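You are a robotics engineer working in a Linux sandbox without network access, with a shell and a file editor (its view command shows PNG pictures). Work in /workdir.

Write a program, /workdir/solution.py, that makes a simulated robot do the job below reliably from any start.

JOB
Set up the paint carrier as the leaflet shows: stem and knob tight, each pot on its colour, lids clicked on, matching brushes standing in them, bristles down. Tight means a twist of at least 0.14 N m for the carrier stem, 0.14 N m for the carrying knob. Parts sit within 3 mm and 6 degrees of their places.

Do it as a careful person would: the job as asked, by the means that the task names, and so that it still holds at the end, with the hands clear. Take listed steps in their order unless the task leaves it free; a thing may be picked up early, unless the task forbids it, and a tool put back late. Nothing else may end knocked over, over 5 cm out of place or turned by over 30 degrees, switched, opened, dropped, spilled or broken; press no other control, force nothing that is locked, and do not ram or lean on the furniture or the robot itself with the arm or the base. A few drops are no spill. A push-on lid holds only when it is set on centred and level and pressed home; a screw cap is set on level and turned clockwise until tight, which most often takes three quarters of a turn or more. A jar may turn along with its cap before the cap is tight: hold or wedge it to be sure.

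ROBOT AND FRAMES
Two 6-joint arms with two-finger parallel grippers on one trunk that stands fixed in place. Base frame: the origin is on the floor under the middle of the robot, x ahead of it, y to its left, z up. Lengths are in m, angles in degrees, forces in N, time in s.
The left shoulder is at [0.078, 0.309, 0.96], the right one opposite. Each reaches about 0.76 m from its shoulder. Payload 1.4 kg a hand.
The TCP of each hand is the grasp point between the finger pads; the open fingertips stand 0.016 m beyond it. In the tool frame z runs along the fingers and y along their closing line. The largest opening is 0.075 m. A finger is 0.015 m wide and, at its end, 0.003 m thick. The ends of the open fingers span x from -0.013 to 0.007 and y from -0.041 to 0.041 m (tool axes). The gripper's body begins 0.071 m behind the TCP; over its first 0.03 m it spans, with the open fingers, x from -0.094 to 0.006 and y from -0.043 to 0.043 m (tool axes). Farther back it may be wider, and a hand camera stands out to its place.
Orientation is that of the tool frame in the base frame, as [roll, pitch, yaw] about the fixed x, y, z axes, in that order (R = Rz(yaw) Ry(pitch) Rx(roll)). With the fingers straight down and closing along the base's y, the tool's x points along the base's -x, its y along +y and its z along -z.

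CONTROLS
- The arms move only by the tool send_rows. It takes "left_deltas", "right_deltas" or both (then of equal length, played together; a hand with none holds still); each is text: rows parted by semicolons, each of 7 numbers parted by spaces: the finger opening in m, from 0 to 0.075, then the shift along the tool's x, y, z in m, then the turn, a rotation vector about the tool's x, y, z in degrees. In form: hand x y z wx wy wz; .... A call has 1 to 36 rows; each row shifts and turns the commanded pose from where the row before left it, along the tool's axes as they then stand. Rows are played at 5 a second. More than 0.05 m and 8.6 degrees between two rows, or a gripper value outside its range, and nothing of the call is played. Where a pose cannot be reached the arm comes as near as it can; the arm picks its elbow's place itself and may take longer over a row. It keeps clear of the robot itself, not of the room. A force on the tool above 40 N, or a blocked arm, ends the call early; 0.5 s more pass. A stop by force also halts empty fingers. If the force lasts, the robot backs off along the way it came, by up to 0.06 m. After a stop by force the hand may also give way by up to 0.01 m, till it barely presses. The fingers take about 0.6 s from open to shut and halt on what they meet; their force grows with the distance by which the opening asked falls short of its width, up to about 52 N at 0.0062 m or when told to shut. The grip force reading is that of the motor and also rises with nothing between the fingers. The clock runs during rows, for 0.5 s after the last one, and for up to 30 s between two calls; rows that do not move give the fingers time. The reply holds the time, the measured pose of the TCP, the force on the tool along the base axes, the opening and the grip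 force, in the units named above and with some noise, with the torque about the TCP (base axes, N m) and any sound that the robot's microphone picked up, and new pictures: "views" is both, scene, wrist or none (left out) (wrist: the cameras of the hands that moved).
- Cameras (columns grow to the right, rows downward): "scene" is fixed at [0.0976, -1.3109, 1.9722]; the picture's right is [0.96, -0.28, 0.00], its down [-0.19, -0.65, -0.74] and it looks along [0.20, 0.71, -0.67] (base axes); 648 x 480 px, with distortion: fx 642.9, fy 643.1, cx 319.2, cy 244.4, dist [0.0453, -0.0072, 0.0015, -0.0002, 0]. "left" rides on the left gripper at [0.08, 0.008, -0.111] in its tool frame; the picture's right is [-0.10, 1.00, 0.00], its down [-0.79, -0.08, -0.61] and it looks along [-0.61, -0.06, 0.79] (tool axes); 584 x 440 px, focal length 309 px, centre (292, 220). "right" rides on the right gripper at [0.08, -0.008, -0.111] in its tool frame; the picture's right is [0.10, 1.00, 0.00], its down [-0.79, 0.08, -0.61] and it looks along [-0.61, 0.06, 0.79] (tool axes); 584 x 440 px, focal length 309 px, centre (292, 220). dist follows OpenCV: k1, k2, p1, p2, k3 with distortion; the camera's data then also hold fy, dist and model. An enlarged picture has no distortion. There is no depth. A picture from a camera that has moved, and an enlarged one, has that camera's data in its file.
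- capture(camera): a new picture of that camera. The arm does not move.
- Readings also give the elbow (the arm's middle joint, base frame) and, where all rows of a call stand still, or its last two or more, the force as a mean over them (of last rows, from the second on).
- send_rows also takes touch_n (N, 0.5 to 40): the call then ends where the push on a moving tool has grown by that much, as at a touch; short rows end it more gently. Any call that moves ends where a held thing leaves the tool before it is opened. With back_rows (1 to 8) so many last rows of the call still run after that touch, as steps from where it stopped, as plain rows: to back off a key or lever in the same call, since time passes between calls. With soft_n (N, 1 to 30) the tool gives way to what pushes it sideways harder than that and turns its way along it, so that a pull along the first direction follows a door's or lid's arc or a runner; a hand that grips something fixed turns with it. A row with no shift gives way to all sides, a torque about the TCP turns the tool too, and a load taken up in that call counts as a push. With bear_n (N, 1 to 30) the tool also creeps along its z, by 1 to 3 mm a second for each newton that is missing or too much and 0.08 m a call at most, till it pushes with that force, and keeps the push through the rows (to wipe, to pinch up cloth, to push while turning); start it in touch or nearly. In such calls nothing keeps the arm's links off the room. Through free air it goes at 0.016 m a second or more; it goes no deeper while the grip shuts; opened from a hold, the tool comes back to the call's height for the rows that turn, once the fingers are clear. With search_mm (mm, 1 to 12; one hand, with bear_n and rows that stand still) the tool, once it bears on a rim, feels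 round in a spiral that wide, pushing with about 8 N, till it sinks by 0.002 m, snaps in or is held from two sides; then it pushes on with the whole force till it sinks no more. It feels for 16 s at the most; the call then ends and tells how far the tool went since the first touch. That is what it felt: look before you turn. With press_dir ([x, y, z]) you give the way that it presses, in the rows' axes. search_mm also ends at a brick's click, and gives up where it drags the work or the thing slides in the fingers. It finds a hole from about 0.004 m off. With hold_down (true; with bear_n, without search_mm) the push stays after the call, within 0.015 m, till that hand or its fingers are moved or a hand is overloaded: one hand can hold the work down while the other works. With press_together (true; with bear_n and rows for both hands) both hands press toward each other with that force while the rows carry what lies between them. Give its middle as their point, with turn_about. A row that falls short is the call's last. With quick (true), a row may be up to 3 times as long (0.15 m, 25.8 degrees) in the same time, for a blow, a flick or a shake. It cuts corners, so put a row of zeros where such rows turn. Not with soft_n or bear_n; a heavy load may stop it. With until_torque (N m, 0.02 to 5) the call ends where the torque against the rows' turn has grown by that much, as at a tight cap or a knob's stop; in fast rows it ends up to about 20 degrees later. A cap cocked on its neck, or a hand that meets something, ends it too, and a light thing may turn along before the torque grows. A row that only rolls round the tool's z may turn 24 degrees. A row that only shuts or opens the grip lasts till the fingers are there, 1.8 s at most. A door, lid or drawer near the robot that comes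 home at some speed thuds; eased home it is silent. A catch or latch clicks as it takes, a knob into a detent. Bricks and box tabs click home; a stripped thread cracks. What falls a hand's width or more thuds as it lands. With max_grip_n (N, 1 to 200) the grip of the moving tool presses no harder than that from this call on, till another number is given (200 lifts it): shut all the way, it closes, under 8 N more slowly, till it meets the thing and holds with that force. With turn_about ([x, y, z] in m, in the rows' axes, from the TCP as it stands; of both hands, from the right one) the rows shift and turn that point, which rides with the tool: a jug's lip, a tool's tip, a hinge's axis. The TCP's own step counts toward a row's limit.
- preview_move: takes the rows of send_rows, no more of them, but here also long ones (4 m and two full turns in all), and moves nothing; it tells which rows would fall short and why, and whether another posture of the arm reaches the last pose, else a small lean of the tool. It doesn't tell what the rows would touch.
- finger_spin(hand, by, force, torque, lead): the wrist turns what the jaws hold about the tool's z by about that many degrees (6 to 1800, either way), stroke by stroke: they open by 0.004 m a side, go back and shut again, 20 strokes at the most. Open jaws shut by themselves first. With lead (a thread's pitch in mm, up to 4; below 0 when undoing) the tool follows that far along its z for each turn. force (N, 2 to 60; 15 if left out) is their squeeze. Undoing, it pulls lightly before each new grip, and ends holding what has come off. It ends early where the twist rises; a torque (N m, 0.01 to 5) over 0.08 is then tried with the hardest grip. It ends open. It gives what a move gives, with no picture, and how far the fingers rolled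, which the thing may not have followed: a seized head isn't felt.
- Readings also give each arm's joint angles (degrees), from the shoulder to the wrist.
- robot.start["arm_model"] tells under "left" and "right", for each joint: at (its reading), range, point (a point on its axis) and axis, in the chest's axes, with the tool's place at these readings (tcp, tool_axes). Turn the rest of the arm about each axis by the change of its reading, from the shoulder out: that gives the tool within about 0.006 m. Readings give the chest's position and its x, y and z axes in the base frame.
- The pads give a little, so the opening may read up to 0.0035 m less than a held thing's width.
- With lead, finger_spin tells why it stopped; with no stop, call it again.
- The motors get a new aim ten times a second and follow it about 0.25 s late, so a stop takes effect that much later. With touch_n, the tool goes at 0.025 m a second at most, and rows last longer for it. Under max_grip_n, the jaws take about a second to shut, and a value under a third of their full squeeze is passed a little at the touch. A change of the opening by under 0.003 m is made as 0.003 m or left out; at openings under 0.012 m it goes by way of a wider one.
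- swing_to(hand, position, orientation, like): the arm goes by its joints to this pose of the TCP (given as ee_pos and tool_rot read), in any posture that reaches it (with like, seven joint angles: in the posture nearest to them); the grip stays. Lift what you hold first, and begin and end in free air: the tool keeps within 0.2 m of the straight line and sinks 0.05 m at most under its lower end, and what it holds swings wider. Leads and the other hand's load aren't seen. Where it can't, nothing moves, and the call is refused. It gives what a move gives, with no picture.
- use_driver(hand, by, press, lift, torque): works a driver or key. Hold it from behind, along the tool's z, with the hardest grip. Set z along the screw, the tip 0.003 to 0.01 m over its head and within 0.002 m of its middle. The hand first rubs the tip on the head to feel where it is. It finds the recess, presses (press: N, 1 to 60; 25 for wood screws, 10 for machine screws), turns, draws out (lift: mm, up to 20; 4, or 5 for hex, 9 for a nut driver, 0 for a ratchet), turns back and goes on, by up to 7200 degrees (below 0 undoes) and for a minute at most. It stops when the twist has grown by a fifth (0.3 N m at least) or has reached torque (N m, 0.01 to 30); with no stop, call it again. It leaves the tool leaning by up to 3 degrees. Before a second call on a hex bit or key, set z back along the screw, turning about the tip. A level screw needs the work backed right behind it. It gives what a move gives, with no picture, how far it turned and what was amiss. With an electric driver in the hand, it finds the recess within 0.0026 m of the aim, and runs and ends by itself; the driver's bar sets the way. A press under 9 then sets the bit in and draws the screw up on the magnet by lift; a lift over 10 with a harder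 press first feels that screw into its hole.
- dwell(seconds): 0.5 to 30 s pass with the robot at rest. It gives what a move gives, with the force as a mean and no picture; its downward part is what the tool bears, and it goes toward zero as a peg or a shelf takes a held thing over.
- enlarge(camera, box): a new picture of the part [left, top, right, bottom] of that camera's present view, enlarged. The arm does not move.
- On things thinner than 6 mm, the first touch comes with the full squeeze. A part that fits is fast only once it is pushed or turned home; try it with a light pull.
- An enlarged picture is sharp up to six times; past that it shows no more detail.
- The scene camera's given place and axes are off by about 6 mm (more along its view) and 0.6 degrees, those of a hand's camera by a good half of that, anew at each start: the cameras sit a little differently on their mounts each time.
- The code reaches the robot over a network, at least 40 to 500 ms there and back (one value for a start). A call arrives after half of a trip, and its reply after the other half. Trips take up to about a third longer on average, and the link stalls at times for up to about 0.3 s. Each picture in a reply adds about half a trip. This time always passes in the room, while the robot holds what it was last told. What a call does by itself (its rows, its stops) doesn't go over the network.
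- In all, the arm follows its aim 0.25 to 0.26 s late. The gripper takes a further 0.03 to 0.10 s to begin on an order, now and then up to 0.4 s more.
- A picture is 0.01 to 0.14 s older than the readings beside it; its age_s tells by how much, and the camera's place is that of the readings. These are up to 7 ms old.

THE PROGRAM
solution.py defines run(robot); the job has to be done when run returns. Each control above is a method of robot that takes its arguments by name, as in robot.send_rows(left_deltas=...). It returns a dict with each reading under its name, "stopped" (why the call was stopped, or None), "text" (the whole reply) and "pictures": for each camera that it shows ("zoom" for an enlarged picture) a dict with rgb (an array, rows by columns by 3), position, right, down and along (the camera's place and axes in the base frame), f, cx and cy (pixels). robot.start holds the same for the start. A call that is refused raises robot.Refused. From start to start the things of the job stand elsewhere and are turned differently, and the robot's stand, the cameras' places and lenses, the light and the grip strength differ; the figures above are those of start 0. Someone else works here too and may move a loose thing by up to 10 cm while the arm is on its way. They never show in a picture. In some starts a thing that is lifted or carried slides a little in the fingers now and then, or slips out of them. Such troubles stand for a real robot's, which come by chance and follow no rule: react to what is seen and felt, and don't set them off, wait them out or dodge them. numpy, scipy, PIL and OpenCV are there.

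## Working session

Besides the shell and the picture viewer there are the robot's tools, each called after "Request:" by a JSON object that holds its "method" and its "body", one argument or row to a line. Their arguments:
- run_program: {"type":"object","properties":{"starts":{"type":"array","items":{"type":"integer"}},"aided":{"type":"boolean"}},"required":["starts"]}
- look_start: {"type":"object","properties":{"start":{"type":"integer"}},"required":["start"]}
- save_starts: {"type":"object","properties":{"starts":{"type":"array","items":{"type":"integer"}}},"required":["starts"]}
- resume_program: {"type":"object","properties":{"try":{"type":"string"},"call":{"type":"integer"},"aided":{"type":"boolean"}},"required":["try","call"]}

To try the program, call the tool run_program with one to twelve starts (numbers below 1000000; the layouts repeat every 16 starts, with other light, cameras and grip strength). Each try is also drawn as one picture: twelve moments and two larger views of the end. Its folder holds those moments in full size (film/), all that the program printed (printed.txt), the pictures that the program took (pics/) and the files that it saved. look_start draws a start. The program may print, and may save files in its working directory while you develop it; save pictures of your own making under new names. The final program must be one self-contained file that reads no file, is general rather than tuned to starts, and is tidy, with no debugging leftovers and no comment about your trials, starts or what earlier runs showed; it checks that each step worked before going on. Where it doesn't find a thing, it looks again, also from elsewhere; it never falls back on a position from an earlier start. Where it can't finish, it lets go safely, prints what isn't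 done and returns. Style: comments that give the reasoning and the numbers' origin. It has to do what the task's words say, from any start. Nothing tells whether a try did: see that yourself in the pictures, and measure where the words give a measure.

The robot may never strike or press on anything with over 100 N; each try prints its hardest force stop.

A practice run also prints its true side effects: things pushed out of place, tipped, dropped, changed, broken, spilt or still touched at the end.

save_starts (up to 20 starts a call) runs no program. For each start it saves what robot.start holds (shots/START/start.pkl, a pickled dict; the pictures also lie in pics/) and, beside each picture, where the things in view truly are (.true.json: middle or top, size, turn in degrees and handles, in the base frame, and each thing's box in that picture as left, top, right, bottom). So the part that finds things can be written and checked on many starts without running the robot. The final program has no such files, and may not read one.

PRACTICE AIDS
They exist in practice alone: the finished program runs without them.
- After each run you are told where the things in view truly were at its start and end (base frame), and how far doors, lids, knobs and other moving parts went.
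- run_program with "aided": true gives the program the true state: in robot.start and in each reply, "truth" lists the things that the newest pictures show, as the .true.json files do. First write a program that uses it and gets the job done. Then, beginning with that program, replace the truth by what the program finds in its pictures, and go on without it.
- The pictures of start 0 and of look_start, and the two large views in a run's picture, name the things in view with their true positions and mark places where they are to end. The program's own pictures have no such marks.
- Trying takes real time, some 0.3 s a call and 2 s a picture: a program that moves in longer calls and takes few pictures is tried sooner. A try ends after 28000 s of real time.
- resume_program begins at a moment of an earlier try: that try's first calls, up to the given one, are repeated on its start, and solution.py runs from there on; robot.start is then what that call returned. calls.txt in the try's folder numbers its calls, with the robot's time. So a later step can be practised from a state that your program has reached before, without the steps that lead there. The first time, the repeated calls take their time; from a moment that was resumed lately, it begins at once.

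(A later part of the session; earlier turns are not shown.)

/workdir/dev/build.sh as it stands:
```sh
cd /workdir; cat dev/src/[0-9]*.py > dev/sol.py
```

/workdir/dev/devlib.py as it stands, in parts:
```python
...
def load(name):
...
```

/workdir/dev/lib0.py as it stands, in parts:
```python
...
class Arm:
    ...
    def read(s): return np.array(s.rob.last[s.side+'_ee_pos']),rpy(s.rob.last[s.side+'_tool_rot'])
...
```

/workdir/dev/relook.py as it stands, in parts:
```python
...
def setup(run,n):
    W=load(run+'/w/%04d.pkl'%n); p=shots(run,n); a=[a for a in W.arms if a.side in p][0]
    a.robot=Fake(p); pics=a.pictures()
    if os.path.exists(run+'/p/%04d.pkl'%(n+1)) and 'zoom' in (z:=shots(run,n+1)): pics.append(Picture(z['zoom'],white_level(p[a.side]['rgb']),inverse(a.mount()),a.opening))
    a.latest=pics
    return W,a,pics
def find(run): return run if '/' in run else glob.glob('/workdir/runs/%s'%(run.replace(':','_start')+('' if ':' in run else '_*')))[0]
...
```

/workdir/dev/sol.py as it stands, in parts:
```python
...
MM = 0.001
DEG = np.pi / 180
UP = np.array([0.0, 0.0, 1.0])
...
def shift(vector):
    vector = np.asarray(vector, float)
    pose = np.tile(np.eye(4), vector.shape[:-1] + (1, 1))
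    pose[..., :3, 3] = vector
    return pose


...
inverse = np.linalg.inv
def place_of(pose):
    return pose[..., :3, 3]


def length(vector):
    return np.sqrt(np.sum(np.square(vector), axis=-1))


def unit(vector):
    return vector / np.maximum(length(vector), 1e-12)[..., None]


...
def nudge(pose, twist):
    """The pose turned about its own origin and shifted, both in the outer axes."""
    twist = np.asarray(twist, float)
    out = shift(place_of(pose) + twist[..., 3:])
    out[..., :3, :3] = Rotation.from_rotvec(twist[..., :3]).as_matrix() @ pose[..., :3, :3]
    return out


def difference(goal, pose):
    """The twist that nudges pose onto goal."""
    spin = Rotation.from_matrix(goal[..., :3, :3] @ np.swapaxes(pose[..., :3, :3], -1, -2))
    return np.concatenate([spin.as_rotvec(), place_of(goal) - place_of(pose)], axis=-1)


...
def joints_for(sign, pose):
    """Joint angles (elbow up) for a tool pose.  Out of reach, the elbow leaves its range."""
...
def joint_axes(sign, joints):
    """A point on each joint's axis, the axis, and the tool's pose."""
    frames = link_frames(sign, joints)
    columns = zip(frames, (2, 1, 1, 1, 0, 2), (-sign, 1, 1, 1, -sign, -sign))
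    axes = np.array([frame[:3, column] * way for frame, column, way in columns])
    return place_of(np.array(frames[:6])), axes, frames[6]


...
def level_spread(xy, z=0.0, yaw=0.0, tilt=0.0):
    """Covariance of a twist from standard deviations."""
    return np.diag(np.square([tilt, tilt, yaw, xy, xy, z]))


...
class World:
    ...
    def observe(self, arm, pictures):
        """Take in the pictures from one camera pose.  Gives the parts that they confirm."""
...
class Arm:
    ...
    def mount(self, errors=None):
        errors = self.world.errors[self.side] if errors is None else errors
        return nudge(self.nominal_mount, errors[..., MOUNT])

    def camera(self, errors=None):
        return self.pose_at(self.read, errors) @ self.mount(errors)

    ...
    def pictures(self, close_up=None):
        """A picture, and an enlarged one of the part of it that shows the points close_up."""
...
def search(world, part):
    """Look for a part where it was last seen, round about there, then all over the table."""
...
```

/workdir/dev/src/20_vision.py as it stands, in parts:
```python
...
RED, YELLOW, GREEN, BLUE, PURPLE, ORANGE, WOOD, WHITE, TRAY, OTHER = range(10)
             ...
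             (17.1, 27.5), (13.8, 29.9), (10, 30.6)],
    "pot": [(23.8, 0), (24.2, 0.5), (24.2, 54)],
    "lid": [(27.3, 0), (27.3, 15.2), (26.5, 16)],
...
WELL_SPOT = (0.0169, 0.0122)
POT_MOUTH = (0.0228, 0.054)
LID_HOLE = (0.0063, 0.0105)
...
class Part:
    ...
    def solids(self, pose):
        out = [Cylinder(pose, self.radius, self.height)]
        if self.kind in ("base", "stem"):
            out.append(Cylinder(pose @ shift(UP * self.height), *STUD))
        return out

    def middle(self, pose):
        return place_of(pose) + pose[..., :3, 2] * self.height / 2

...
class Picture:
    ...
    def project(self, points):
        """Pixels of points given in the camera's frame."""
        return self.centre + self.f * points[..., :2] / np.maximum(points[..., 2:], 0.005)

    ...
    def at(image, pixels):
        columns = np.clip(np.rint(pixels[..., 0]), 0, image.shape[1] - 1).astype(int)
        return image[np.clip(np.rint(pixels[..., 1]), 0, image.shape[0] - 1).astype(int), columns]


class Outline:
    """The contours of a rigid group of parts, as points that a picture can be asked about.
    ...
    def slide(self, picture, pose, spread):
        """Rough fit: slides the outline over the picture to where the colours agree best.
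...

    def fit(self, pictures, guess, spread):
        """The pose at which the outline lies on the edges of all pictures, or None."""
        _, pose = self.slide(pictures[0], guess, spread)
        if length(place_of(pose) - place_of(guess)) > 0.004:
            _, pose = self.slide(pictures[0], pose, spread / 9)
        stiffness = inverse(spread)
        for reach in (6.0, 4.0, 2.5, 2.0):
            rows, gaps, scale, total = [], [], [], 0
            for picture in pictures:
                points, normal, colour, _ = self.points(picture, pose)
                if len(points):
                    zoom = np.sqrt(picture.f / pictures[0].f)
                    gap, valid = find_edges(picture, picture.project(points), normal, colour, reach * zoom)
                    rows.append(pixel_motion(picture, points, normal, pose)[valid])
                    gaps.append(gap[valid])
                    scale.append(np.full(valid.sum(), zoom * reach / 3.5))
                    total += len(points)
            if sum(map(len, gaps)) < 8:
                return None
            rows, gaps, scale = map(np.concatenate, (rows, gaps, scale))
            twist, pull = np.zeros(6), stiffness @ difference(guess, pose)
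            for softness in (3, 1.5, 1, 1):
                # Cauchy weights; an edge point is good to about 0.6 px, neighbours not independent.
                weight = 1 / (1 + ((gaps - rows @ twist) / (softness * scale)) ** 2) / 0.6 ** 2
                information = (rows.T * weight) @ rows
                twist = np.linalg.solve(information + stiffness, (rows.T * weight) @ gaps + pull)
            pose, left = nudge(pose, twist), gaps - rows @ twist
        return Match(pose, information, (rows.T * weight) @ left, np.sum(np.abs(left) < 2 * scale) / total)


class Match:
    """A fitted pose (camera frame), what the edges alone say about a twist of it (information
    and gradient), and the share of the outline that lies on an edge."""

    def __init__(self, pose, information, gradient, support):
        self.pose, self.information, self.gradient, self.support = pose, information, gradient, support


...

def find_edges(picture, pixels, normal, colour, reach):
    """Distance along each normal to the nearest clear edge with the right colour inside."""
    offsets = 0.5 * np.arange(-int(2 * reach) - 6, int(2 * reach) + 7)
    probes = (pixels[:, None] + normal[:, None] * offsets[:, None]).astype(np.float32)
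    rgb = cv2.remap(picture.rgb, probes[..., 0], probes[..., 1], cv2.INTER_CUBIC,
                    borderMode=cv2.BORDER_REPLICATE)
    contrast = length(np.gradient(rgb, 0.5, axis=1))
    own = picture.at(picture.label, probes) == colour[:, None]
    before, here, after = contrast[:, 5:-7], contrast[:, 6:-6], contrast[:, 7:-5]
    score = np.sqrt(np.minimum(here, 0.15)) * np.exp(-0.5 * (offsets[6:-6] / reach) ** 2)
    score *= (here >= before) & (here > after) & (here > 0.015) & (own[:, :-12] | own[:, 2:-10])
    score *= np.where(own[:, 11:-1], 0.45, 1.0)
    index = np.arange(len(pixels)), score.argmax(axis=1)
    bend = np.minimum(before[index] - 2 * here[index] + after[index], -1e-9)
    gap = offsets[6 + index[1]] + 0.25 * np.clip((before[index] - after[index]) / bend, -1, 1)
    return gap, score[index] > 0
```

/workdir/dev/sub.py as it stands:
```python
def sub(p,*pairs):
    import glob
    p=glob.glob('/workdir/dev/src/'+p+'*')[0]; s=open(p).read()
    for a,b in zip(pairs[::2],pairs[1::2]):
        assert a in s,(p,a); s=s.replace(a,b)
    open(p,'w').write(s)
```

```bash
cd /workdir; sed -n 322,347p runs/019_start4/notes.txt | cut -c1-150; python - <<'E'
import sys; sys.path.insert(0,'/workdir/dev')
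from relook import *
for run in sorted(glob.glob('/workdir/runs/*')):
  try: log=pickle.load(open(run+'/log.pkl','rb'))
  except Exception as e: continue
  for side,sign in SIDES.items():
    def rd(r):
        T=shift(r[side+'_ee_pos']); T[:3,:3]=Rotation.from_euler('xyz',r[side+'_tool_rot'],degrees=True).as_matrix(); return T
    def tq(rep):
        q=joints_for(sign,rd(rep)); at,ax,T=joint_axes(sign,q)
        F=np.array(rep[side+'_contact_force']); M=np.array(rep[side+'_torque'])
        return q,np.sum(ax*(np.cross(place_of(T)-at,F)+M),axis=1),F
    last=None
    for n,(c,k,rep) in enumerate(log):
        if c=='send_rows' and side+'_deltas' in k and last and not('bear_n' in k or rep['stopped']):
            cmd=rd(last)
            for row in k[side+'_deltas'].split(';'):
                v=np.array(row.split(),float); cmd=cmd@nudge(np.eye(4),np.r_[v[4:]*DEG,v[1:4]])
            q0,t0,F0=tq(last); q,t,F=tq(rep)
            if abs(F[2]-F0[2])>6 and length(place_of(cmd)-place_of(rd(last)))<.03: print(run[-10:],n,side[0],'dF',F-F0,'dx',(place_of(rd(rep))-place_of(cmd))/MM,'dtq',(t-t0)[1:4],'dq',(q-joints_for(sign,cmd))[1:4]/DEG)
        if side+'_ee_pos' in rep: last=rep
  del log
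E
```

```text
[646 1300s] line_up [-0.63 -0.2  16.55] 0.018075751934372865
[647 1304s] lower 9.0 [ 0.42  0.17 11.97] [-2.15 -1.74  0.56] -0.43
[648 1307s] lower 1.1 [0.92 0.29 0.96] [0.29 0.37 0.58] -0.43
[650 1307s] look 649 right 0.31 seen 2 base   
[650 1307s] in [0.42 0.19 1.06]
[651 1310s] push 20 [-2.31 -1.03  7.46] 
[654 1314s] look 654 right 0.17 seen 1 base   
[654 1314s] gauge lid [ 0.71 -0.73  0.59] 0.0 0.99
[656 1316s] look 656 right 0.22 seen 1 base   
[659 1323s] push 22 [ 1.45  0.96 10.32] 
[661 1327s] push 28 [ 1.68  0.8  11.92] 
[663 1332s] push 34 [-1.12 -1.13 12.5 ] 
[666 1336s] look 666 right 0.20 seen 0    ['base']
[666 1336s] gauge lid unseen 0.16
[668 1340s] look 668 right 0.22 seen 3 base   
[668 1340s] gauge lid unseen None
[671 1351s] look 671 left 0.19 seen 2 base   
[671 1351s] gauge lid unseen None
[674 1363s] look 674 right 0.20 seen 1 base   
[674 1363s] gauge lid unseen None
[677 1376s] look 677 left 0.20 seen 1 base   
[677 1376s] gauge lid unseen 0.1891891891891892
[680 1388s] look 680 right 0.18 seen 1 base   
[680 1388s] gauge lid unseen 0.27586206896551724
[683 1399s] look 683 left 0.21 seen 2 base   
[683 1399s] SETBACK not seen in place: lid
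06_start15 108 r dF [-0.4  0.5  9.9] dx [ 0.01 -0.1   2.2 ] dtq [-3.09 -2.04 -0.33] dq [-0.32 -0.24  0.66]
06_start15 109 r dF [-1.5 -0.6 12. ] dx [-0.58  0.    1.9 ] dtq [-3.43 -1.81 -0.  ] dq [-0.35 -0.08  0.54]
06_start15 111 r dF [  5.7   1.8 -30. ] dx [ 1.56  0.79 -7.9 ] dtq [ 8.32  3.84 -0.39] dq [ 1.3   0.58 -2.28]
012_start6 19 r dF [-2.1 -0.5 -7.5] dx [-0.5  0.5 -1.4] dtq [2.9  2.51 0.57] dq [ 0.27 -0.06  0.01]
012_start6 56 r dF [-1.1 -1.4 -9.7] dx [-0.6 -0.4 -1.4] dtq [3.75 2.98 0.58] dq [ 0.06  0.25 -0.21]
012_start6 74 r dF [-1.4 -1.  -6.4] dx [-1.2 -0.5 -1.6] dtq [2.2  1.86 0.21] dq [ 0.08  0.28 -0.11]
013_start6 11 r dF [-2.5 -0.3 -7.9] dx [ 0.5  0.2 -2.6] dtq [3.1  2.71 0.65] dq [ 0.58 -0.24  0.2 ]
013_start6 26 r dF [-2.   0.  -7.8] dx [-0.9 -1.5 -2.2] dtq [2.99 2.47 0.51] dq [0.14 0.33 0.04]
013_start6 41 r dF [-3.1 -1.1 -6.9] dx [-1.1 -1.5 -3.1] dtq [2.91 2.84 0.91] dq [ 0.27  0.34 -0.02]
013_start6 57 r dF [-1.4 -1.5 -7.1] dx [-0.6 -1.5 -2.2] dtq [2.66 2.28 0.46] dq [ 0.39 -0.08  0.38]
014_start6 54 r dF [-1.9 -3.3 -6.1] dx [ 0.6 -5.2 -2.2] dtq [2.35 2.34 0.63] dq [-0.17  0.54 -0.25]
014_start6 61 r dF [-2.1 -3.4 -7.4] dx [ 2.3 -6.5 -2.1] dtq [2.75 2.65 0.62] dq [ 0.01  0.13 -0.02]
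014_start6 68 r dF [-4.2 -3.8 -6.2] dx [ 3.9 -9.1 -2.7] dtq [2.47 3.02 1.11] dq [0.16 0.02 0.01]
015_start6 90 r dF [-1.5  0.5 -6.2] dx [-0.1  0.1 -2. ] dtq [2.26 1.77 0.2 ] dq [-0.08  0.59 -0.72]
015_start6 132 r dF [-4.  -1.9 -7.6] dx [-0.3 -0.4 -2.6] dtq [3.38 3.46 1.28] dq [-0.21  0.95 -0.92]
016_start6 82 l dF [-4.   7.   7.1] dx [1.68 0.16 2.38] dtq [-2.01  0.82  0.29] dq [-0.18 -0.06 -0.06]
017_start6 1 l dF [  8.2 -10.6 -12.7] dx [-1.34 -1.82 -3.5 ] dtq [ 3.75 -1.04 -0.37] dq [ 0.6  -0.33  0.01]
017_start6 53 l dF [  0.5  -0.8 -14.7] dx [-5.01  6.26 -9.92] dtq [6.42 3.94 0.92] dq [0.95 0.18 1.12]
019_start0 99 l dF [-2.7 -0.5 -7.7] dx [-17.15  11.94 -21.79] dtq [4.09 3.3  1.38] dq [ 1.23 -0.15  5.38]
019_start0 187 r dF [-1.3  0.9 -6.1] dx [ 0.8  1.5 -1.4] dtq [2.99 1.96 0.42] dq [ 0.31 -0.21  0.12]
019_start0 271 r dF [-4.3 -1.3 -7.5] dx [ 0.4 -0.1 -2.7] dtq [3.65 2.96 1.03] dq [ 0.54 -0.36  0.24]
019_start0 278 r dF [-7.5 -2.4 -8.6] dx [-1.1  1.3 -2.6] dtq [4.39 4.08 1.81] dq [ 0.4  -0.14  0.12]
019_start0 292 r dF [-6.4 -2.6 -8.8] dx [-0.3 -0.1 -4. ] dtq [4.41 3.93 1.64] dq [ 0.59 -0.17  0.07]
019_start0 317 r dF [-4.3 -2.5 -9.4] dx [ 0.2 -0.3 -3.3] dtq [4.48 3.57 1.14] dq [ 0.56 -0.27  0.11]
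019_start4 428 l dF [-1.   1.5 11.7] dx [ 0.01 -0.37  7.59] dtq [-5.36 -2.47  0.4 ] dq [-0.47 -0.84  1.2 ]
019_start4 432 l dF [ 1.9 -1.7 -8.7] dx [-2.02  3.06 -8.77] dtq [ 3.92  1.63 -0.45] dq [ 0.58  0.8  -0.36]
019_start4 570 l dF [-2.7  3.4  9.1] dx [  9.69 -13.33  13.  ] dtq [-2.96 -0.98 -0.64] dq [-0.08 -0.15 -4.48]
019_start4 179 r dF [-1.7 -2.6 -6.3] dx [ 0.3 -0.3  0.4] dtq [2.57 2.29 0.54] dq [-0.06 -0.01  0.01]
019_start4 185 r dF [ 0.4 -1.2 -6.1] dx [0.  0.1 0.4] dtq [ 2.2   1.4  -0.08] dq [-0.04 -0.04  0.05]
019_start4 260 r dF [-1.  -1.8 -6.6] dx [-0.5  0.2  0.1] dtq [2.72 2.23 0.5 ] dq [-0.06  0.07 -0.02]
019_start4 294 r dF [-0.9 -1.1 -7.5] dx [ 0.1 -0.3  0.2] dtq [2.95 2.23 0.31] dq [-0.06  0.04 -0.02]
019_start4 301 r dF [-0.8  1.  -6.1] dx [-0.2 -0.1  0.3] dtq [2.36 1.52 0.02] dq [-0.06  0.03  0.02]
019_start4 315 r dF [-2.2 -1.4 -7.5] dx [-0.1  0.1  0.4] dtq [2.9  2.45 0.46] dq [-0.14  0.12 -0.11]
019_start4 329 r dF [-0.3 -0.1 -7.3] dx [-0.1  0.   0.6] dtq [2.77 1.84 0.03] dq [-0.05 -0.06  0.1 ]
019_start4 651 r dF [-2.2 -1.8  7.4] dx [0.11 0.08 4.51] dtq [-2.9  -0.92  0.68] dq [-0.29 -0.53  0.82]
019_start4 652 r dF [-1.2  0.8 -8.1] dx [ 0.29  0.96 -5.33] dtq [3.6  2.06 0.06] dq [ 0.35  0.61 -1.16]
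019_start4 659 r dF [5.8 4.1 6.9] dx [-1.55 -0.42  2.38] dtq [-4.01 -3.76 -1.68] dq [-0.33  0.05  0.48]
019_start4 660 r dF [ -4.2  -3.2 -10.6] dx [ 0.37  0.77 -5.49] dtq [5.39 4.08 1.18] dq [ 0.45  0.46 -0.98]
019_start4 661 r dF [ 4.1  3.7 12.3] dx [-0.42 -0.34  6.4 ] dtq [-6.26 -4.63 -1.3 ] dq [-0.57 -0.46  1.03]
019_start4 662 r dF [ -5.   -4.2 -11.2] dx [ 1.64  0.44 -6.2 ] dtq [5.93 4.69 1.57] dq [ 0.7   0.16 -0.95]
019_start4 663 r dF [ 2.3  2.6 12.3] dx [-1.13 -1.26  7.01] dtq [-6.01 -4.02 -0.82] dq [-0.69 -0.37  1.26]
019_start4 664 r dF [ -1.8  -1.5 -12.9] dx [ 1.11  0.65 -7.82] dtq [6.1  3.82 0.53] dq [ 0.63  0.67 -1.46]
```

```bash
cd /workdir; for r in 019_start4 019_start0; do grep "\] swing\|\] stroke\|\] height\| ! \|SETBACK" runs/$r/notes.txt | sed 's/\[[0-9]* [0-9]*s\] //' | awk '/^height/{printf "yaw %.0f ",$4; next}{print}' | tr -s ' ' | cut -c1-130 | head -42 | grep -v nowhere; done
```

```text
swing right 160.0 10.000000000000028
yaw 91 stroke [-1.1 -3.4 5.1] [ 0.18 -0.04 0.01] 0.0268 [-1.42 2.05 2.43]
yaw 91 stroke [-0.8 0.8 4.2] [-0.4 0.07 0.02] 0.0268 [-1.04 0.65 -6.68]
yaw 91 stroke [2.1 1.5 6.7] [-0.22 0.09 0.02] 0.0267 [-0.82 0.99 -2.4 ]
yaw 91 stroke [0.5 1. 6.6] [-0.23 0.08 0.04] 0.0267 [-0.88 0.57 -2.46]
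yaw 91 stroke [-1.8 -3.4 4.5] [ 0.15 -0.24 0.03] 0.0267 [-1.11 1.64 1.31]
yaw 91 stroke [-0.6 0.6 2.1] [-0.21 0.07 0.05] 0.0268 [-1.03 0.41 -3.37]
yaw 91 stroke [1.9 0.4 7.5] [-0.02 -0.02 0.37] 0.0268 [-1.07 0.16 0.76]
yaw 91 stroke [-1.6 -2.4 3.8] [-0.16 0. 0.33] 0.0268 [ -2.08 1.61 -10.73]
swing right 160.0 10.000000000000028
yaw 90 stroke [1.7 1.9 7.5] [-0.05 -0.03 0.02] 0.0391 [-0.11 1.19 3.65]
yaw 90 stroke [-1.8 -2.5 2. ] [-0.01 -0.01 0.07] 0.0387 [ 0.35 1.02 -8.1 ]
yaw 90 stroke [-3.1 -0.6 3.6] [-0.07 -0.06 0.07] 0.0389 [-0.09 1.38 -2.86]
yaw 90 stroke [-2.1 -1.9 3.7] [-0.02 -0.06 0.02] 0.0391 [ 0.43 1.31 -0.92]
yaw 90 stroke [-0.5 -2.1 4.3] [ 0. -0.06 0.02] 0.0387 [-0.35 1.51 -3.27]
yaw 90 stroke [1.6 1.5 8.3] [-0.09 -0.01 0.02] 0.0386 [ 0.12 1.36 -1.78]
yaw 90 stroke [ 1.7 -0.2 7.5] [ 0. -0.01 0.06] 0.039 [-0.14 1.78 -0.14]
yaw 90 stroke [-1.3 -1.2 6.4] [-0.15 0.07 0.05] 0.0389 [-0.83 1.95 -0.34]
yaw 90 stroke [2.4 1.9 7.4] [-0.2 0.11 0.06] 0.0385 [-0.22 1.02 -1.25]
yaw 90 stroke [1.5 2.1 5.2] [-0.16 0.03 0.03] 0.0389 [-0.56 1.22 -4.16]
yaw 90 stroke [1. 0.3 8.3] [-0.11 0.02 0.03] 0.0389 [-0.75 1.76 -0.01]
yaw 90 stroke [-2. -2.6 4.9] [-0.02 -0.02 0.07] 0.0386 [-0.32 1.5 -0.09]
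yaw 90 stroke [-2.2 -1.5 5.2] [ 0.02 -0.01 0.08] 0.0387 [-0.5 1.86 -1.82]
yaw 90 stroke [-2.6 -1.8 3.4] [0. 0. 0.24] 0.039 [-1.44 2.04 -4.37]
yaw 90 stroke [2. 1.8 5.3] [ 0. -0.02 0.3 ] 0.0391 [-0.89 1.74 -9.61]
 ! {'the left tool went since the first touch': [-0.0003, -0.0008, 0.0001]}
SETBACK the left hand has no room or reach for this grip on the blue pot
 ! {'stopped': 'stopped in row 3 (left hand): it sank and bears again, or is held from two sides; the commanded pose is now the me
SETBACK the yellow pot is not seen in the fingers
 ! {'stopped': 'stopped in row 3 (left hand): it sank and bears again, or is held from two sides; the commanded pose is now the me
SETBACK not seen in place: lid
 ! {'the left tool went since the first touch': [-0.0001, 0.0, -0.0008]}
 ! {'stopped': 'stopped in row 3 (left hand): it sank and bears again, or is held from two sides; the commanded pose is now the me
swing right 160.0 10.000000000000028
yaw 114 stroke [-2.7 -3.9 2.3] [ 0.3 -0.06 0.04] 0.0266 [-1.89 0.95 -3.19]
yaw 114 stroke [-2.4 -2.3 4.7] [ 0.34 -0.43 0.07] 0.0266 [-1.82 1.67 -0.12]
yaw 114 stroke [-3.5 -2.2 2.9] [ 0.25 -0.32 0.1 ] 0.0266 [-3.43 2.16 -1.72]
yaw 114 stroke [-4.5 -3.3 5.5] [ 0.29 -0.16 0.04] 0.0266 [-3.48 2.37 -6.58]
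yaw 114 stroke [-1.6 -1.6 3.8] [0.07 0.03 0.05] 0.027 [-3.11 1.99 -0.85]
yaw 114 stroke [-4.6 -4.1 4.2] [ 0.42 -0.33 0.07] 0.027 [-2.84 1.78 0.38]
yaw 114 stroke [ 2.1 -0.3 7.4] [ 0.11 -0.09 0.33] 0.027 [-1.98 0.91 -1.4 ]
yaw 110 ! {'stopped': 'stopped in row 25 (right hand): the held thing left the tool; the commanded pose is now the measured one'}
SETBACK a move was stopped: stopped in row 25 (right hand): the held thing left the tool; the commanded pose is now the measured o
swing right 160.0 10.000000000000028
yaw 107 stroke [-2. -1.2 3.1] [ 0.13 -0.33 0.34] 0.0266 [-1.38 1.02 -9.91]
yaw 102 stroke [0.9 1.6 4.3] [-0.38 0.24 0.26] 0.027 [ 2.87 5.8 -8.18]
yaw 81 stroke [-2.1 -0.2 4. ] [-0.2 0.03 0.41] 0.027 [-0.04 2.36 -6.94]
yaw 73 stroke [-1.3 -0.7 3.6] [-0.18 -0.02 0.37] 0.027 [-0.61 4.08 -8.98]
 ! {'stopped': 'stopped in row 3 (right hand): it sank and bears again, or is held from two sides; the commanded pose is now the m
swing right 160.0 10.000000000000028
yaw 64 stroke [ 1.5 -0.8 7.6] [-0.03 0.14 0.07] 0.0388 [-0.54 1.62 0.58]
yaw 64 stroke [3.8 0.4 8.4] [-0.13 0.19 0.03] 0.0388 [-0.35 0.67 -4.29]
yaw 64 stroke [-3.1 -2.1 4.6] [-0.05 0.02 0.06] 0.0388 [-0.31 0.27 -3.01]
yaw 64 stroke [3.3 0.4 9.1] [-0.1 0.12 0.08] 0.0391 [-0.94 1.36 0.78]
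yaw 64 stroke [ 0.2 -0.6 5.6] [-0.14 0.13 0.04] 0.0388 [-1.15 1.51 -1.36]
yaw 64 stroke [-2.5 -1.7 3.1] [-0.13 0.02 0.04] 0.0388 [-0.13 0.18 -3.63]
yaw 64 stroke [-1.9 -2.7 4.6] [-0.12 0.15 0.08] 0.0391 [-1.48 0.93 -1.82]
yaw 64 stroke [1.7 0.6 8.9] [-0.14 0.19 0.06] 0.0388 [-1.48 1.47 0.81]
yaw 64 stroke [-1.1 -1.7 3.9] [-0.15 0.2 0.03] 0.0388 [-1.83 1.54 -1.85]
yaw 64 stroke [-1. -2.4 5.4] [-0.08 0.1 0.06] 0.0388 [-0.98 1.02 0.4 ]
yaw 64 stroke [-2.8 -2.9 5.7] [-0.08 0.15 0.11] 0.0388 [-1.26 1.11 -4.48]
yaw 64 stroke [-1.2 -1.9 4.9] [-0.05 0.03 0.07] 0.0384 [-0.79 0.9 0.92]
yaw 64 stroke [-3.4 -2.6 4.3] [-0.07 0. 0.04] 0.0388 [-0.81 0.39 -2.59]
yaw 64 stroke [-2.2 -3.2 3.4] [ 0.13 -0.07 0.51] 0.0384 [-1.31 0.37 -2.11]
yaw 63 ! {'stopped': 'stopped in row 12 (right hand): the held thing left the tool; the commanded pose is now the measured one'}
SETBACK a move was stopped: stopped in row 12 (right hand): the held thing left the tool; the commanded pose is now the measured o
swing right 160.0 10.000000000000028
yaw 62 ! {'stopped': 'stopped in row 18 (right hand): the held thing left the tool; the commanded pose is now the measured one'}
SETBACK a move was stopped: stopped in row 18 (right hand): the held thing left the tool; the commanded pose is now the measured o
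swing right 160.0 10.000000000000028
yaw 59 ! {'stopped': 'stopped in row 27 (right hand): the held thing left the tool; the commanded pose is now the measured one'}
SETBACK a move was stopped: stopped in row 27 (right hand): the held thing left the tool; the commanded pose is now the measured o
swing right 160.0 10.000000000000028
```

```bash
cd /workdir; python - <<'E'
import sys; sys.path.insert(0,'dev')
from sub import sub
sub('10','"pot": [(23.8, 0), (24.2, 0.5), (24.2, 54)]','"pot": [(23.6, 0), (24, 0.4), (24, 52.8), (23.3, 54)]','POT_MOUTH = (0.0228, 0.054)','POT_MOUTH = (0.0225, 0.054)')
sub('20','''    def fit(self, pictures, guess, spread):
        """The pose at which the outline lies on the edges of all pictures, or None."""
        _, pose = self.slide(pictures[0], guess, spread)
        if length(place_of(pose) - place_of(guess)) > 0.004:
            _, pose = self.slide(pictures[0], pose, spread / 9)
        stiffness = inverse(spread)
''','''    def fit(self, pictures, guess, spread):
        """The match of the outline to the edges of all pictures, or None."""
        _, pose = self.slide(pictures[0], guess, spread)
        if length(place_of(pose) - place_of(guess)) > 0.004:
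            _, pose = self.slide(pictures[0], pose, spread / 9)
        return self.refine(pictures, pose, guess, spread)

    def refine(self, pictures, pose, guess, spread):
        """Fine fit, from a pose that is right to a few pixels."""
        stiffness = inverse(spread)
''','gap, valid = find_edges(picture, picture.project(points), normal, colour, reach * zoom)','gap, valid = self.edges(picture, picture.project(points), normal, colour, reach, zoom)')
s=open('dev/src/20_vision.py').read()
s=s[:s.index('\n\ndef find_edges')]
s=s.replace('''

class Match:''','''
    def edges(self, picture, pixels, normal, colour, reach, zoom):
        """Distance along each normal to the nearest clear edge with the right colour inside.
        An enlarged picture is probed in steps that are zoom times as long."""
        offsets = 0.5 * np.arange(-int(2 * reach) - 6, int(2 * reach) + 7)
        probes = (pixels[:, None] + zoom * normal[:, None] * offsets[:, None]).astype(np.float32)
        rgb = cv2.remap(picture.rgb, probes[..., 0], probes[..., 1], cv2.INTER_CUBIC,
                        borderMode=cv2.BORDER_REPLICATE)
        contrast = length(np.gradient(rgb, 0.5, axis=1))
        label = picture.at(picture.label, probes)
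        # A held part mirrors the dark hand.
        own = (label == colour[:, None]) | self.held & (label == OTHER)
        before, here, after = contrast[:, 5:-7], contrast[:, 6:-6], contrast[:, 7:-5]
        score = np.sqrt(np.minimum(here, 0.15)) * np.exp(-0.5 * (offsets[6:-6] / reach) ** 2)
        score *= (here >= before) & (here > after) & (here > 0.015 * zoom) & (own[:, :-12] | own[:, 2:-10])
        score *= np.where(label[:, 11:-1] == colour[:, None], 0.45, 1.0)
        index = np.arange(len(pixels)), score.argmax(axis=1)
        bend = np.minimum(before[index] - 2 * here[index] + after[index], -1e-9)
        gap = offsets[6 + index[1]] + 0.25 * np.clip((before[index] - after[index]) / bend, -1, 1)
        return zoom * gap, score[index] > 0


class Match:''')
open('dev/src/20_vision.py','w').write(s)
E
sh dev/build.sh
cat > dev/hfit.py <<'E'
# pure held fits against the grasp pose, and against truth
import sys; sys.path.insert(0,'/workdir/dev')
from relook import *
import re
sol.trace=lambda *a:None
def views(arg):
    run=find(arg); log=pickle.load(open(run+'/log.pkl','rb')); L=open(run+'/notes.txt').read().split('\n')
    for l,nx in zip(L,L[1:]):
        if ' look ' in l and re.search(r'\] (line_up|in|held) ',nx):
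            n=int(l.split()[3]); yield n,nx.split()[2],log[n][2].get('truth'),*setup(run,n)
if __name__=='__main__':
  for arg in sys.argv[1:]:
    for n,what,T,W,a,pics in views(arg):
        p=a.holding
        if what=='held': G=p.pose; print(str(p))
        W.observe(a,pics)
        o=Outline([(p,np.eye(4))],W.solids(frame=a.camera()),held=True)
        m=o.refine(pics,G,G,level_spread(2*MM,2*MM,2*DEG,2*DEG)); s=unit(p.middle(G)); d=p.middle(m.pose)-p.middle(G)
        e=''
        b=[t for t in T if 'base' in t['name']]
        if b and what!='held':
          for P in (G,m.pose):
            P=a.camera()@P; rel=p.middle(P)+(.007*P[:3,2] if p.kind=='stem' else 0)-place_of(W.base.pose); c=np.array(b[0]['centre'])-.021*UP
            t=min(T,key=lambda t:length(t['centre']-c-rel))
            if p.kind in t['name']: e+=' %5.1f'%((rel-(t['centre']-c))@(a.camera()[:3,:3]@s)/MM)
        print(' ',n,what[:4],'sup %.2f'%m.support,'along %.1f across %.1f'%(d@s/MM,length(d-d@s*s)/MM),'rot',(a.mount()[:3,:3]@difference(m.pose,G)[:3]/DEG).round(1),'err grasp,fit',e)
E
python dev/hfit.py 019:4 019:0
```

```text
stemTraceback (most recent call last):
  File "<stdin>", line 3, in <module>
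  File "/workdir/dev/sub.py", line 5, in sub
    assert a in s,(p,a); s=s.replace(a,b)
           ^^^^^^
AssertionError: ('/workdir/dev/src/10_geometry.py', '"pot": [(23.8, 0), (24.2, 0.5), (24.2, 54)]')
Traceback (most recent call last):
  File "/workdir/dev/hfit.py", line 18, in <module>
    m=o.refine(pics,G,G,level_spread(2*MM,2*MM,2*DEG,2*DEG)); s=unit(p.middle(G)); d=p.middle(m.pose)-p.middle(G)
      ^^^^^^^^
AttributeError: 'Outline' object has no attribute 'refine'
```

```bash
cd /workdir; grep -n '"pot"\|POT_MOUTH' dev/src/10_geometry.py; grep -n "def refine\|def edges\|def find_edges" dev/src/20_vision.py; ls -la dev/src dev/hfit.py
```

```text
340:def find_edges(picture, pixels, normal, colour, reach):
-rw-r--r-- 1 agent agent 1460 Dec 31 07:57 dev/hfit.py

dev/src:
total 136
drwxr-xr-x 2 agent agent  4096 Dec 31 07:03 .
drwxr-xr-x 4 agent agent  4096 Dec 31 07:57 ..
-rw-r--r-- 1 agent agent    20 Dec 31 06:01 05_trace.py
-rw-r--r-- 1 agent agent  9274 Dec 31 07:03 10_geometry.py
-rw-r--r-- 1 agent agent 18688 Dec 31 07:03 20_vision.py
-rw-r--r-- 1 agent agent 15420 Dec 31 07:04 30_world.py
-rw-r--r-- 1 agent agent  5003 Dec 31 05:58 35_ground.py
-rw-r--r-- 1 agent agent 10140 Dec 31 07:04 40_arm.py
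-rw-r--r-- 1 agent agent  6368 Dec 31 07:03 50_paths.py
-rw-r--r-- 1 agent agent  5010 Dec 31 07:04 60_survey.py
-rw-r--r-- 1 agent agent  2117 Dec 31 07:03 65_check.py
-rw-r--r-- 1 agent agent  4855 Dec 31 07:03 70_grips.py
-rw-r--r-- 1 agent agent  9374 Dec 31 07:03 80_skills.py
-rw-r--r-- 1 agent agent  5258 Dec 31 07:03 85_screw.py
-rw-r--r-- 1 agent agent  6374 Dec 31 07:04 90_plan.py
```

```bash
cd /workdir; python - <<'E'
import sys; sys.path.insert(0,'dev')
from sub import sub
sub('20','"pot": [(23.8, 0), (24.2, 0.5), (24.2, 54)]','"pot": [(23.6, 0), (24, 0.4), (24, 52.8), (23.3, 54)]','POT_MOUTH = (0.0228, 0.054)','POT_MOUTH = (0.0225, 0.054)')
sub('20','''    def fit(self, pictures, guess, spread):
        """The pose at which the outline lies on the edges of all pictures, or None."""
        _, pose = self.slide(pictures[0], guess, spread)
        if length(place_of(pose) - place_of(guess)) > 0.004:
            _, pose = self.slide(pictures[0], pose, spread / 9)
        stiffness = inverse(spread)
''','''    def fit(self, pictures, guess, spread):
        """The match of the outline to the edges of all pictures, or None."""
        _, pose = self.slide(pictures[0], guess, spread)
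        if length(place_of(pose) - place_of(guess)) > 0.004:
            _, pose = self.slide(pictures[0], pose, spread / 9)
        return self.refine(pictures, pose, guess, spread)

    def refine(self, pictures, pose, guess, spread):
        """Fine fit, from a pose that is right to a few pixels."""
        stiffness = inverse(spread)
''','gap, valid = find_edges(picture, picture.project(points), normal, colour, reach * zoom)','gap, valid = self.edges(picture, picture.project(points), normal, colour, reach, zoom)')
s=open('dev/src/20_vision.py').read()
s=s[:s.index('\n\ndef find_edges')]
s=s.replace('''

class Match:''','''
    def edges(self, picture, pixels, normal, colour, reach, zoom):
        """Distance along each normal to the nearest clear edge with the right colour inside.
        An enlarged picture is probed in steps that are zoom times as long."""
        offsets = 0.5 * np.arange(-int(2 * reach) - 6, int(2 * reach) + 7)
        probes = (pixels[:, None] + zoom * normal[:, None] * offsets[:, None]).astype(np.float32)
        rgb = cv2.remap(picture.rgb, probes[..., 0], probes[..., 1], cv2.INTER_CUBIC,
                        borderMode=cv2.BORDER_REPLICATE)
        contrast = length(np.gradient(rgb, 0.5, axis=1))
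        label = picture.at(picture.label, probes)
        # A held part mirrors the dark hand.
        own = (label == colour[:, None]) | self.held & (label == OTHER)
        before, here, after = contrast[:, 5:-7], contrast[:, 6:-6], contrast[:, 7:-5]
        score = np.sqrt(np.minimum(here, 0.15)) * np.exp(-0.5 * (offsets[6:-6] / reach) ** 2)
        score *= (here >= before) & (here > after) & (here > 0.015 * zoom) & (own[:, :-12] | own[:, 2:-10])
        score *= np.where(label[:, 11:-1] == colour[:, None], 0.45, 1.0)
        index = np.arange(len(pixels)), score.argmax(axis=1)
        bend = np.minimum(before[index] - 2 * here[index] + after[index], -1e-9)
        gap = offsets[6 + index[1]] + 0.25 * np.clip((before[index] - after[index]) / bend, -1, 1)
        return zoom * gap, score[index] > 0


class Match:''')
open('dev/src/20_vision.py','w').write(s)
E
sh dev/build.sh; python dev/hfit.py 019:4 019:0
```

```text
stem
  124 held sup 0.91 along 0.0 across 1.0 rot [0.6 0.5 1.5] err grasp,fit 
  133 line sup 0.83 along 0.3 across 0.9 rot [-0.1  0.6 -1.7] err grasp,fit    0.1   0.5
  139 line sup 0.83 along 0.2 across 1.0 rot [ 0.   0.6 -1.2] err grasp,fit    0.2   0.4
  147 line sup 0.82 along 0.2 across 0.9 rot [ 0.   0.6 -1.2] err grasp,fit    0.4   0.7
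  151 line sup 0.83 along 0.3 across 0.9 rot [0.4 0.6 0.6] err grasp,fit    0.5   0.8
  155 in sup 0.83 along 0.2 across 0.8 rot [ 0.4  0.  -0.2] err grasp,fit    0.1   0.3
knob
  222 held sup 0.94 along -0.2 across 1.1 rot [ 1.8 -3.5  3.1] err grasp,fit 
  233 line sup 0.94 along -0.1 across 0.9 rot [-1.3 -1.8  2.3] err grasp,fit 
  239 line sup 0.96 along -0.1 across 0.7 rot [-4.  -1.1 -1. ] err grasp,fit 
  243 line sup 0.97 along -0.2 across 0.7 rot [-4.5 -2.   0.2] err grasp,fit 
  247 in sup 0.97 along -0.2 across 0.7 rot [-3.4 -2.9 -2. ] err grasp,fit 
purple pot
  370 held sup 0.91 along -1.4 across 1.8 rot [ 0.6 -0.5  2.5] err grasp,fit 
  380 line sup 0.80 along -5.6 across 0.5 rot [ 0.3  1.1 -0.2] err grasp,fit    0.5  -5.2
  384 in sup 0.86 along -1.9 across 1.6 rot [-0.3  0.1 -0.4] err grasp,fit    1.6  -0.3
blue pot
  399 held sup 0.89 along -2.1 across 2.3 rot [-0.6 -0.2 -1.6] err grasp,fit 
  410 line sup 0.91 along -0.5 across 2.4 rot [0.2 0.4 1.3] err grasp,fit    2.7   2.2
  418 line sup 0.93 along -1.1 across 2.5 rot [-0.1 -0.  -0.2] err grasp,fit    2.5   1.4
  425 line sup 0.93 along -1.1 across 2.5 rot [ 1.2 -0.   4.7] err grasp,fit    3.0   1.8
  430 in sup 0.70 along -2.2 across 1.5 rot [1.6 3.8 2.2] err grasp,fit    3.4   1.2
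blue pot
  458 held sup 0.89 along -1.0 across 0.6 rot [ 0.1 -0.5 -1.6] err grasp,fit 
  466 line sup 0.91 along -1.0 across 0.6 rot [ 0.  -0.4 -2.4] err grasp,fit    1.9   0.9
  470 in sup 0.87 along -1.6 across 0.5 rot [ 0.1 -0.   0. ] err grasp,fit    2.0   0.4
red pot
  486 held sup 0.96 along -2.6 across 1.1 rot [-4.2  1.3 -3.3] err grasp,fit 
  495 line sup 0.83 along -2.7 across 0.9 rot [6.5 0.5 6.9] err grasp,fit    3.1   0.4
  499 in sup 0.86 along -3.8 across 1.1 rot [-0.2 -0.3  0.1] err grasp,fit    3.7  -0.1
green pot
  513 held sup 0.94 along -1.9 across 1.0 rot [ 0.6 -0.3  2.6] err grasp,fit 
  523 line sup 0.93 along -1.1 across 0.7 rot [0.1 0.  0.5] err grasp,fit    1.8   0.7
  531 line sup 0.93 along -1.0 across 0.7 rot [0.5 0.1 2. ] err grasp,fit    1.9   0.9
  535 in sup 0.89 along -1.7 across 0.7 rot [0.4 0.4 0.9] err grasp,fit    3.1   1.4
yellow pot
  551 held sup 0.79 along -1.2 across 1.0 rot [3.1 1.3 3. ] err grasp,fit 
  562 line sup 0.85 along -2.1 across 1.0 rot [-4.5  2.  -4.1] err grasp,fit    1.4  -0.7
  567 line sup 0.90 along -1.6 across 1.0 rot [7.9 1.6 7.9] err grasp,fit    1.7   0.0
yellow pot
  600 held sup 0.83 along -2.7 across 0.9 rot [2.  1.9 1.4] err grasp,fit 
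  611 line sup 0.89 along -3.2 across 0.8 rot [-6.7  2.2 -6.8] err grasp,fit    2.2  -1.0
  615 in sup 0.46 along -6.9 across 1.0 rot [-1.4  4.2  1.6] err grasp,fit    8.7   1.8
lid
  631 held sup 0.94 along 1.8 across 0.7 rot [-0.1 -0.4 -0.1] err grasp,fit 
  642 line sup 0.99 along 1.6 across 0.7 rot [ 0.  -0.2  1. ] err grasp,fit    0.5   2.1
  645 line sup 0.98 along 1.7 across 0.7 rot [ 0.1 -0.3  1.3] err grasp,fit    0.7   2.4
  649 in sup 0.99 along 1.6 across 0.7 rot [ 0.  -0.2  0.8] err grasp,fit    1.4   3.0
stem
  78 held sup 0.90 along -2.0 across 0.2 rot [1.1 0.1 2.5] err grasp,fit 
  86 line sup 0.83 along -1.6 across 0.4 rot [-0.7  1.   0.4] err grasp,fit 
  88 line sup 0.82 along -1.6 across 0.4 rot [-0.6  1.   0.5] err grasp,fit 
  92 line sup 0.87 along -1.6 across 0.4 rot [-0.2  1.1  1. ] err grasp,fit 
  97 in sup 0.79 along -4.1 across 0.9 rot [-0.9  6.1 -0.7] err grasp,fit 
  118 line sup 0.85 along -0.8 across 0.9 rot [-0.4  1.2 -0.2] err grasp,fit 
  123 line sup 0.86 along -0.9 across 0.9 rot [0.4 0.9 0.7] err grasp,fit 
  128 in sup 0.73 along -3.8 across 1.0 rot [-0.4  5.3  0.1] err grasp,fit 
knob
  232 held sup 0.89 along 0.0 across 0.5 rot [ 1.   5.2 -1.9] err grasp,fit 
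  241 line sup 0.85 along -0.2 across 0.5 rot [0.2 2.  0.8] err grasp,fit 
  249 line sup 0.91 along -0.3 across 0.5 rot [ 0.4  2.4 -0.6] err grasp,fit 
  256 line sup 0.86 along -0.4 across 0.5 rot [ 0.5  2.6 -0. ] err grasp,fit 
  260 in sup 0.89 along -1.9 across 1.2 rot [ 2.9 -0.9 -0.4] err grasp,fit 
```

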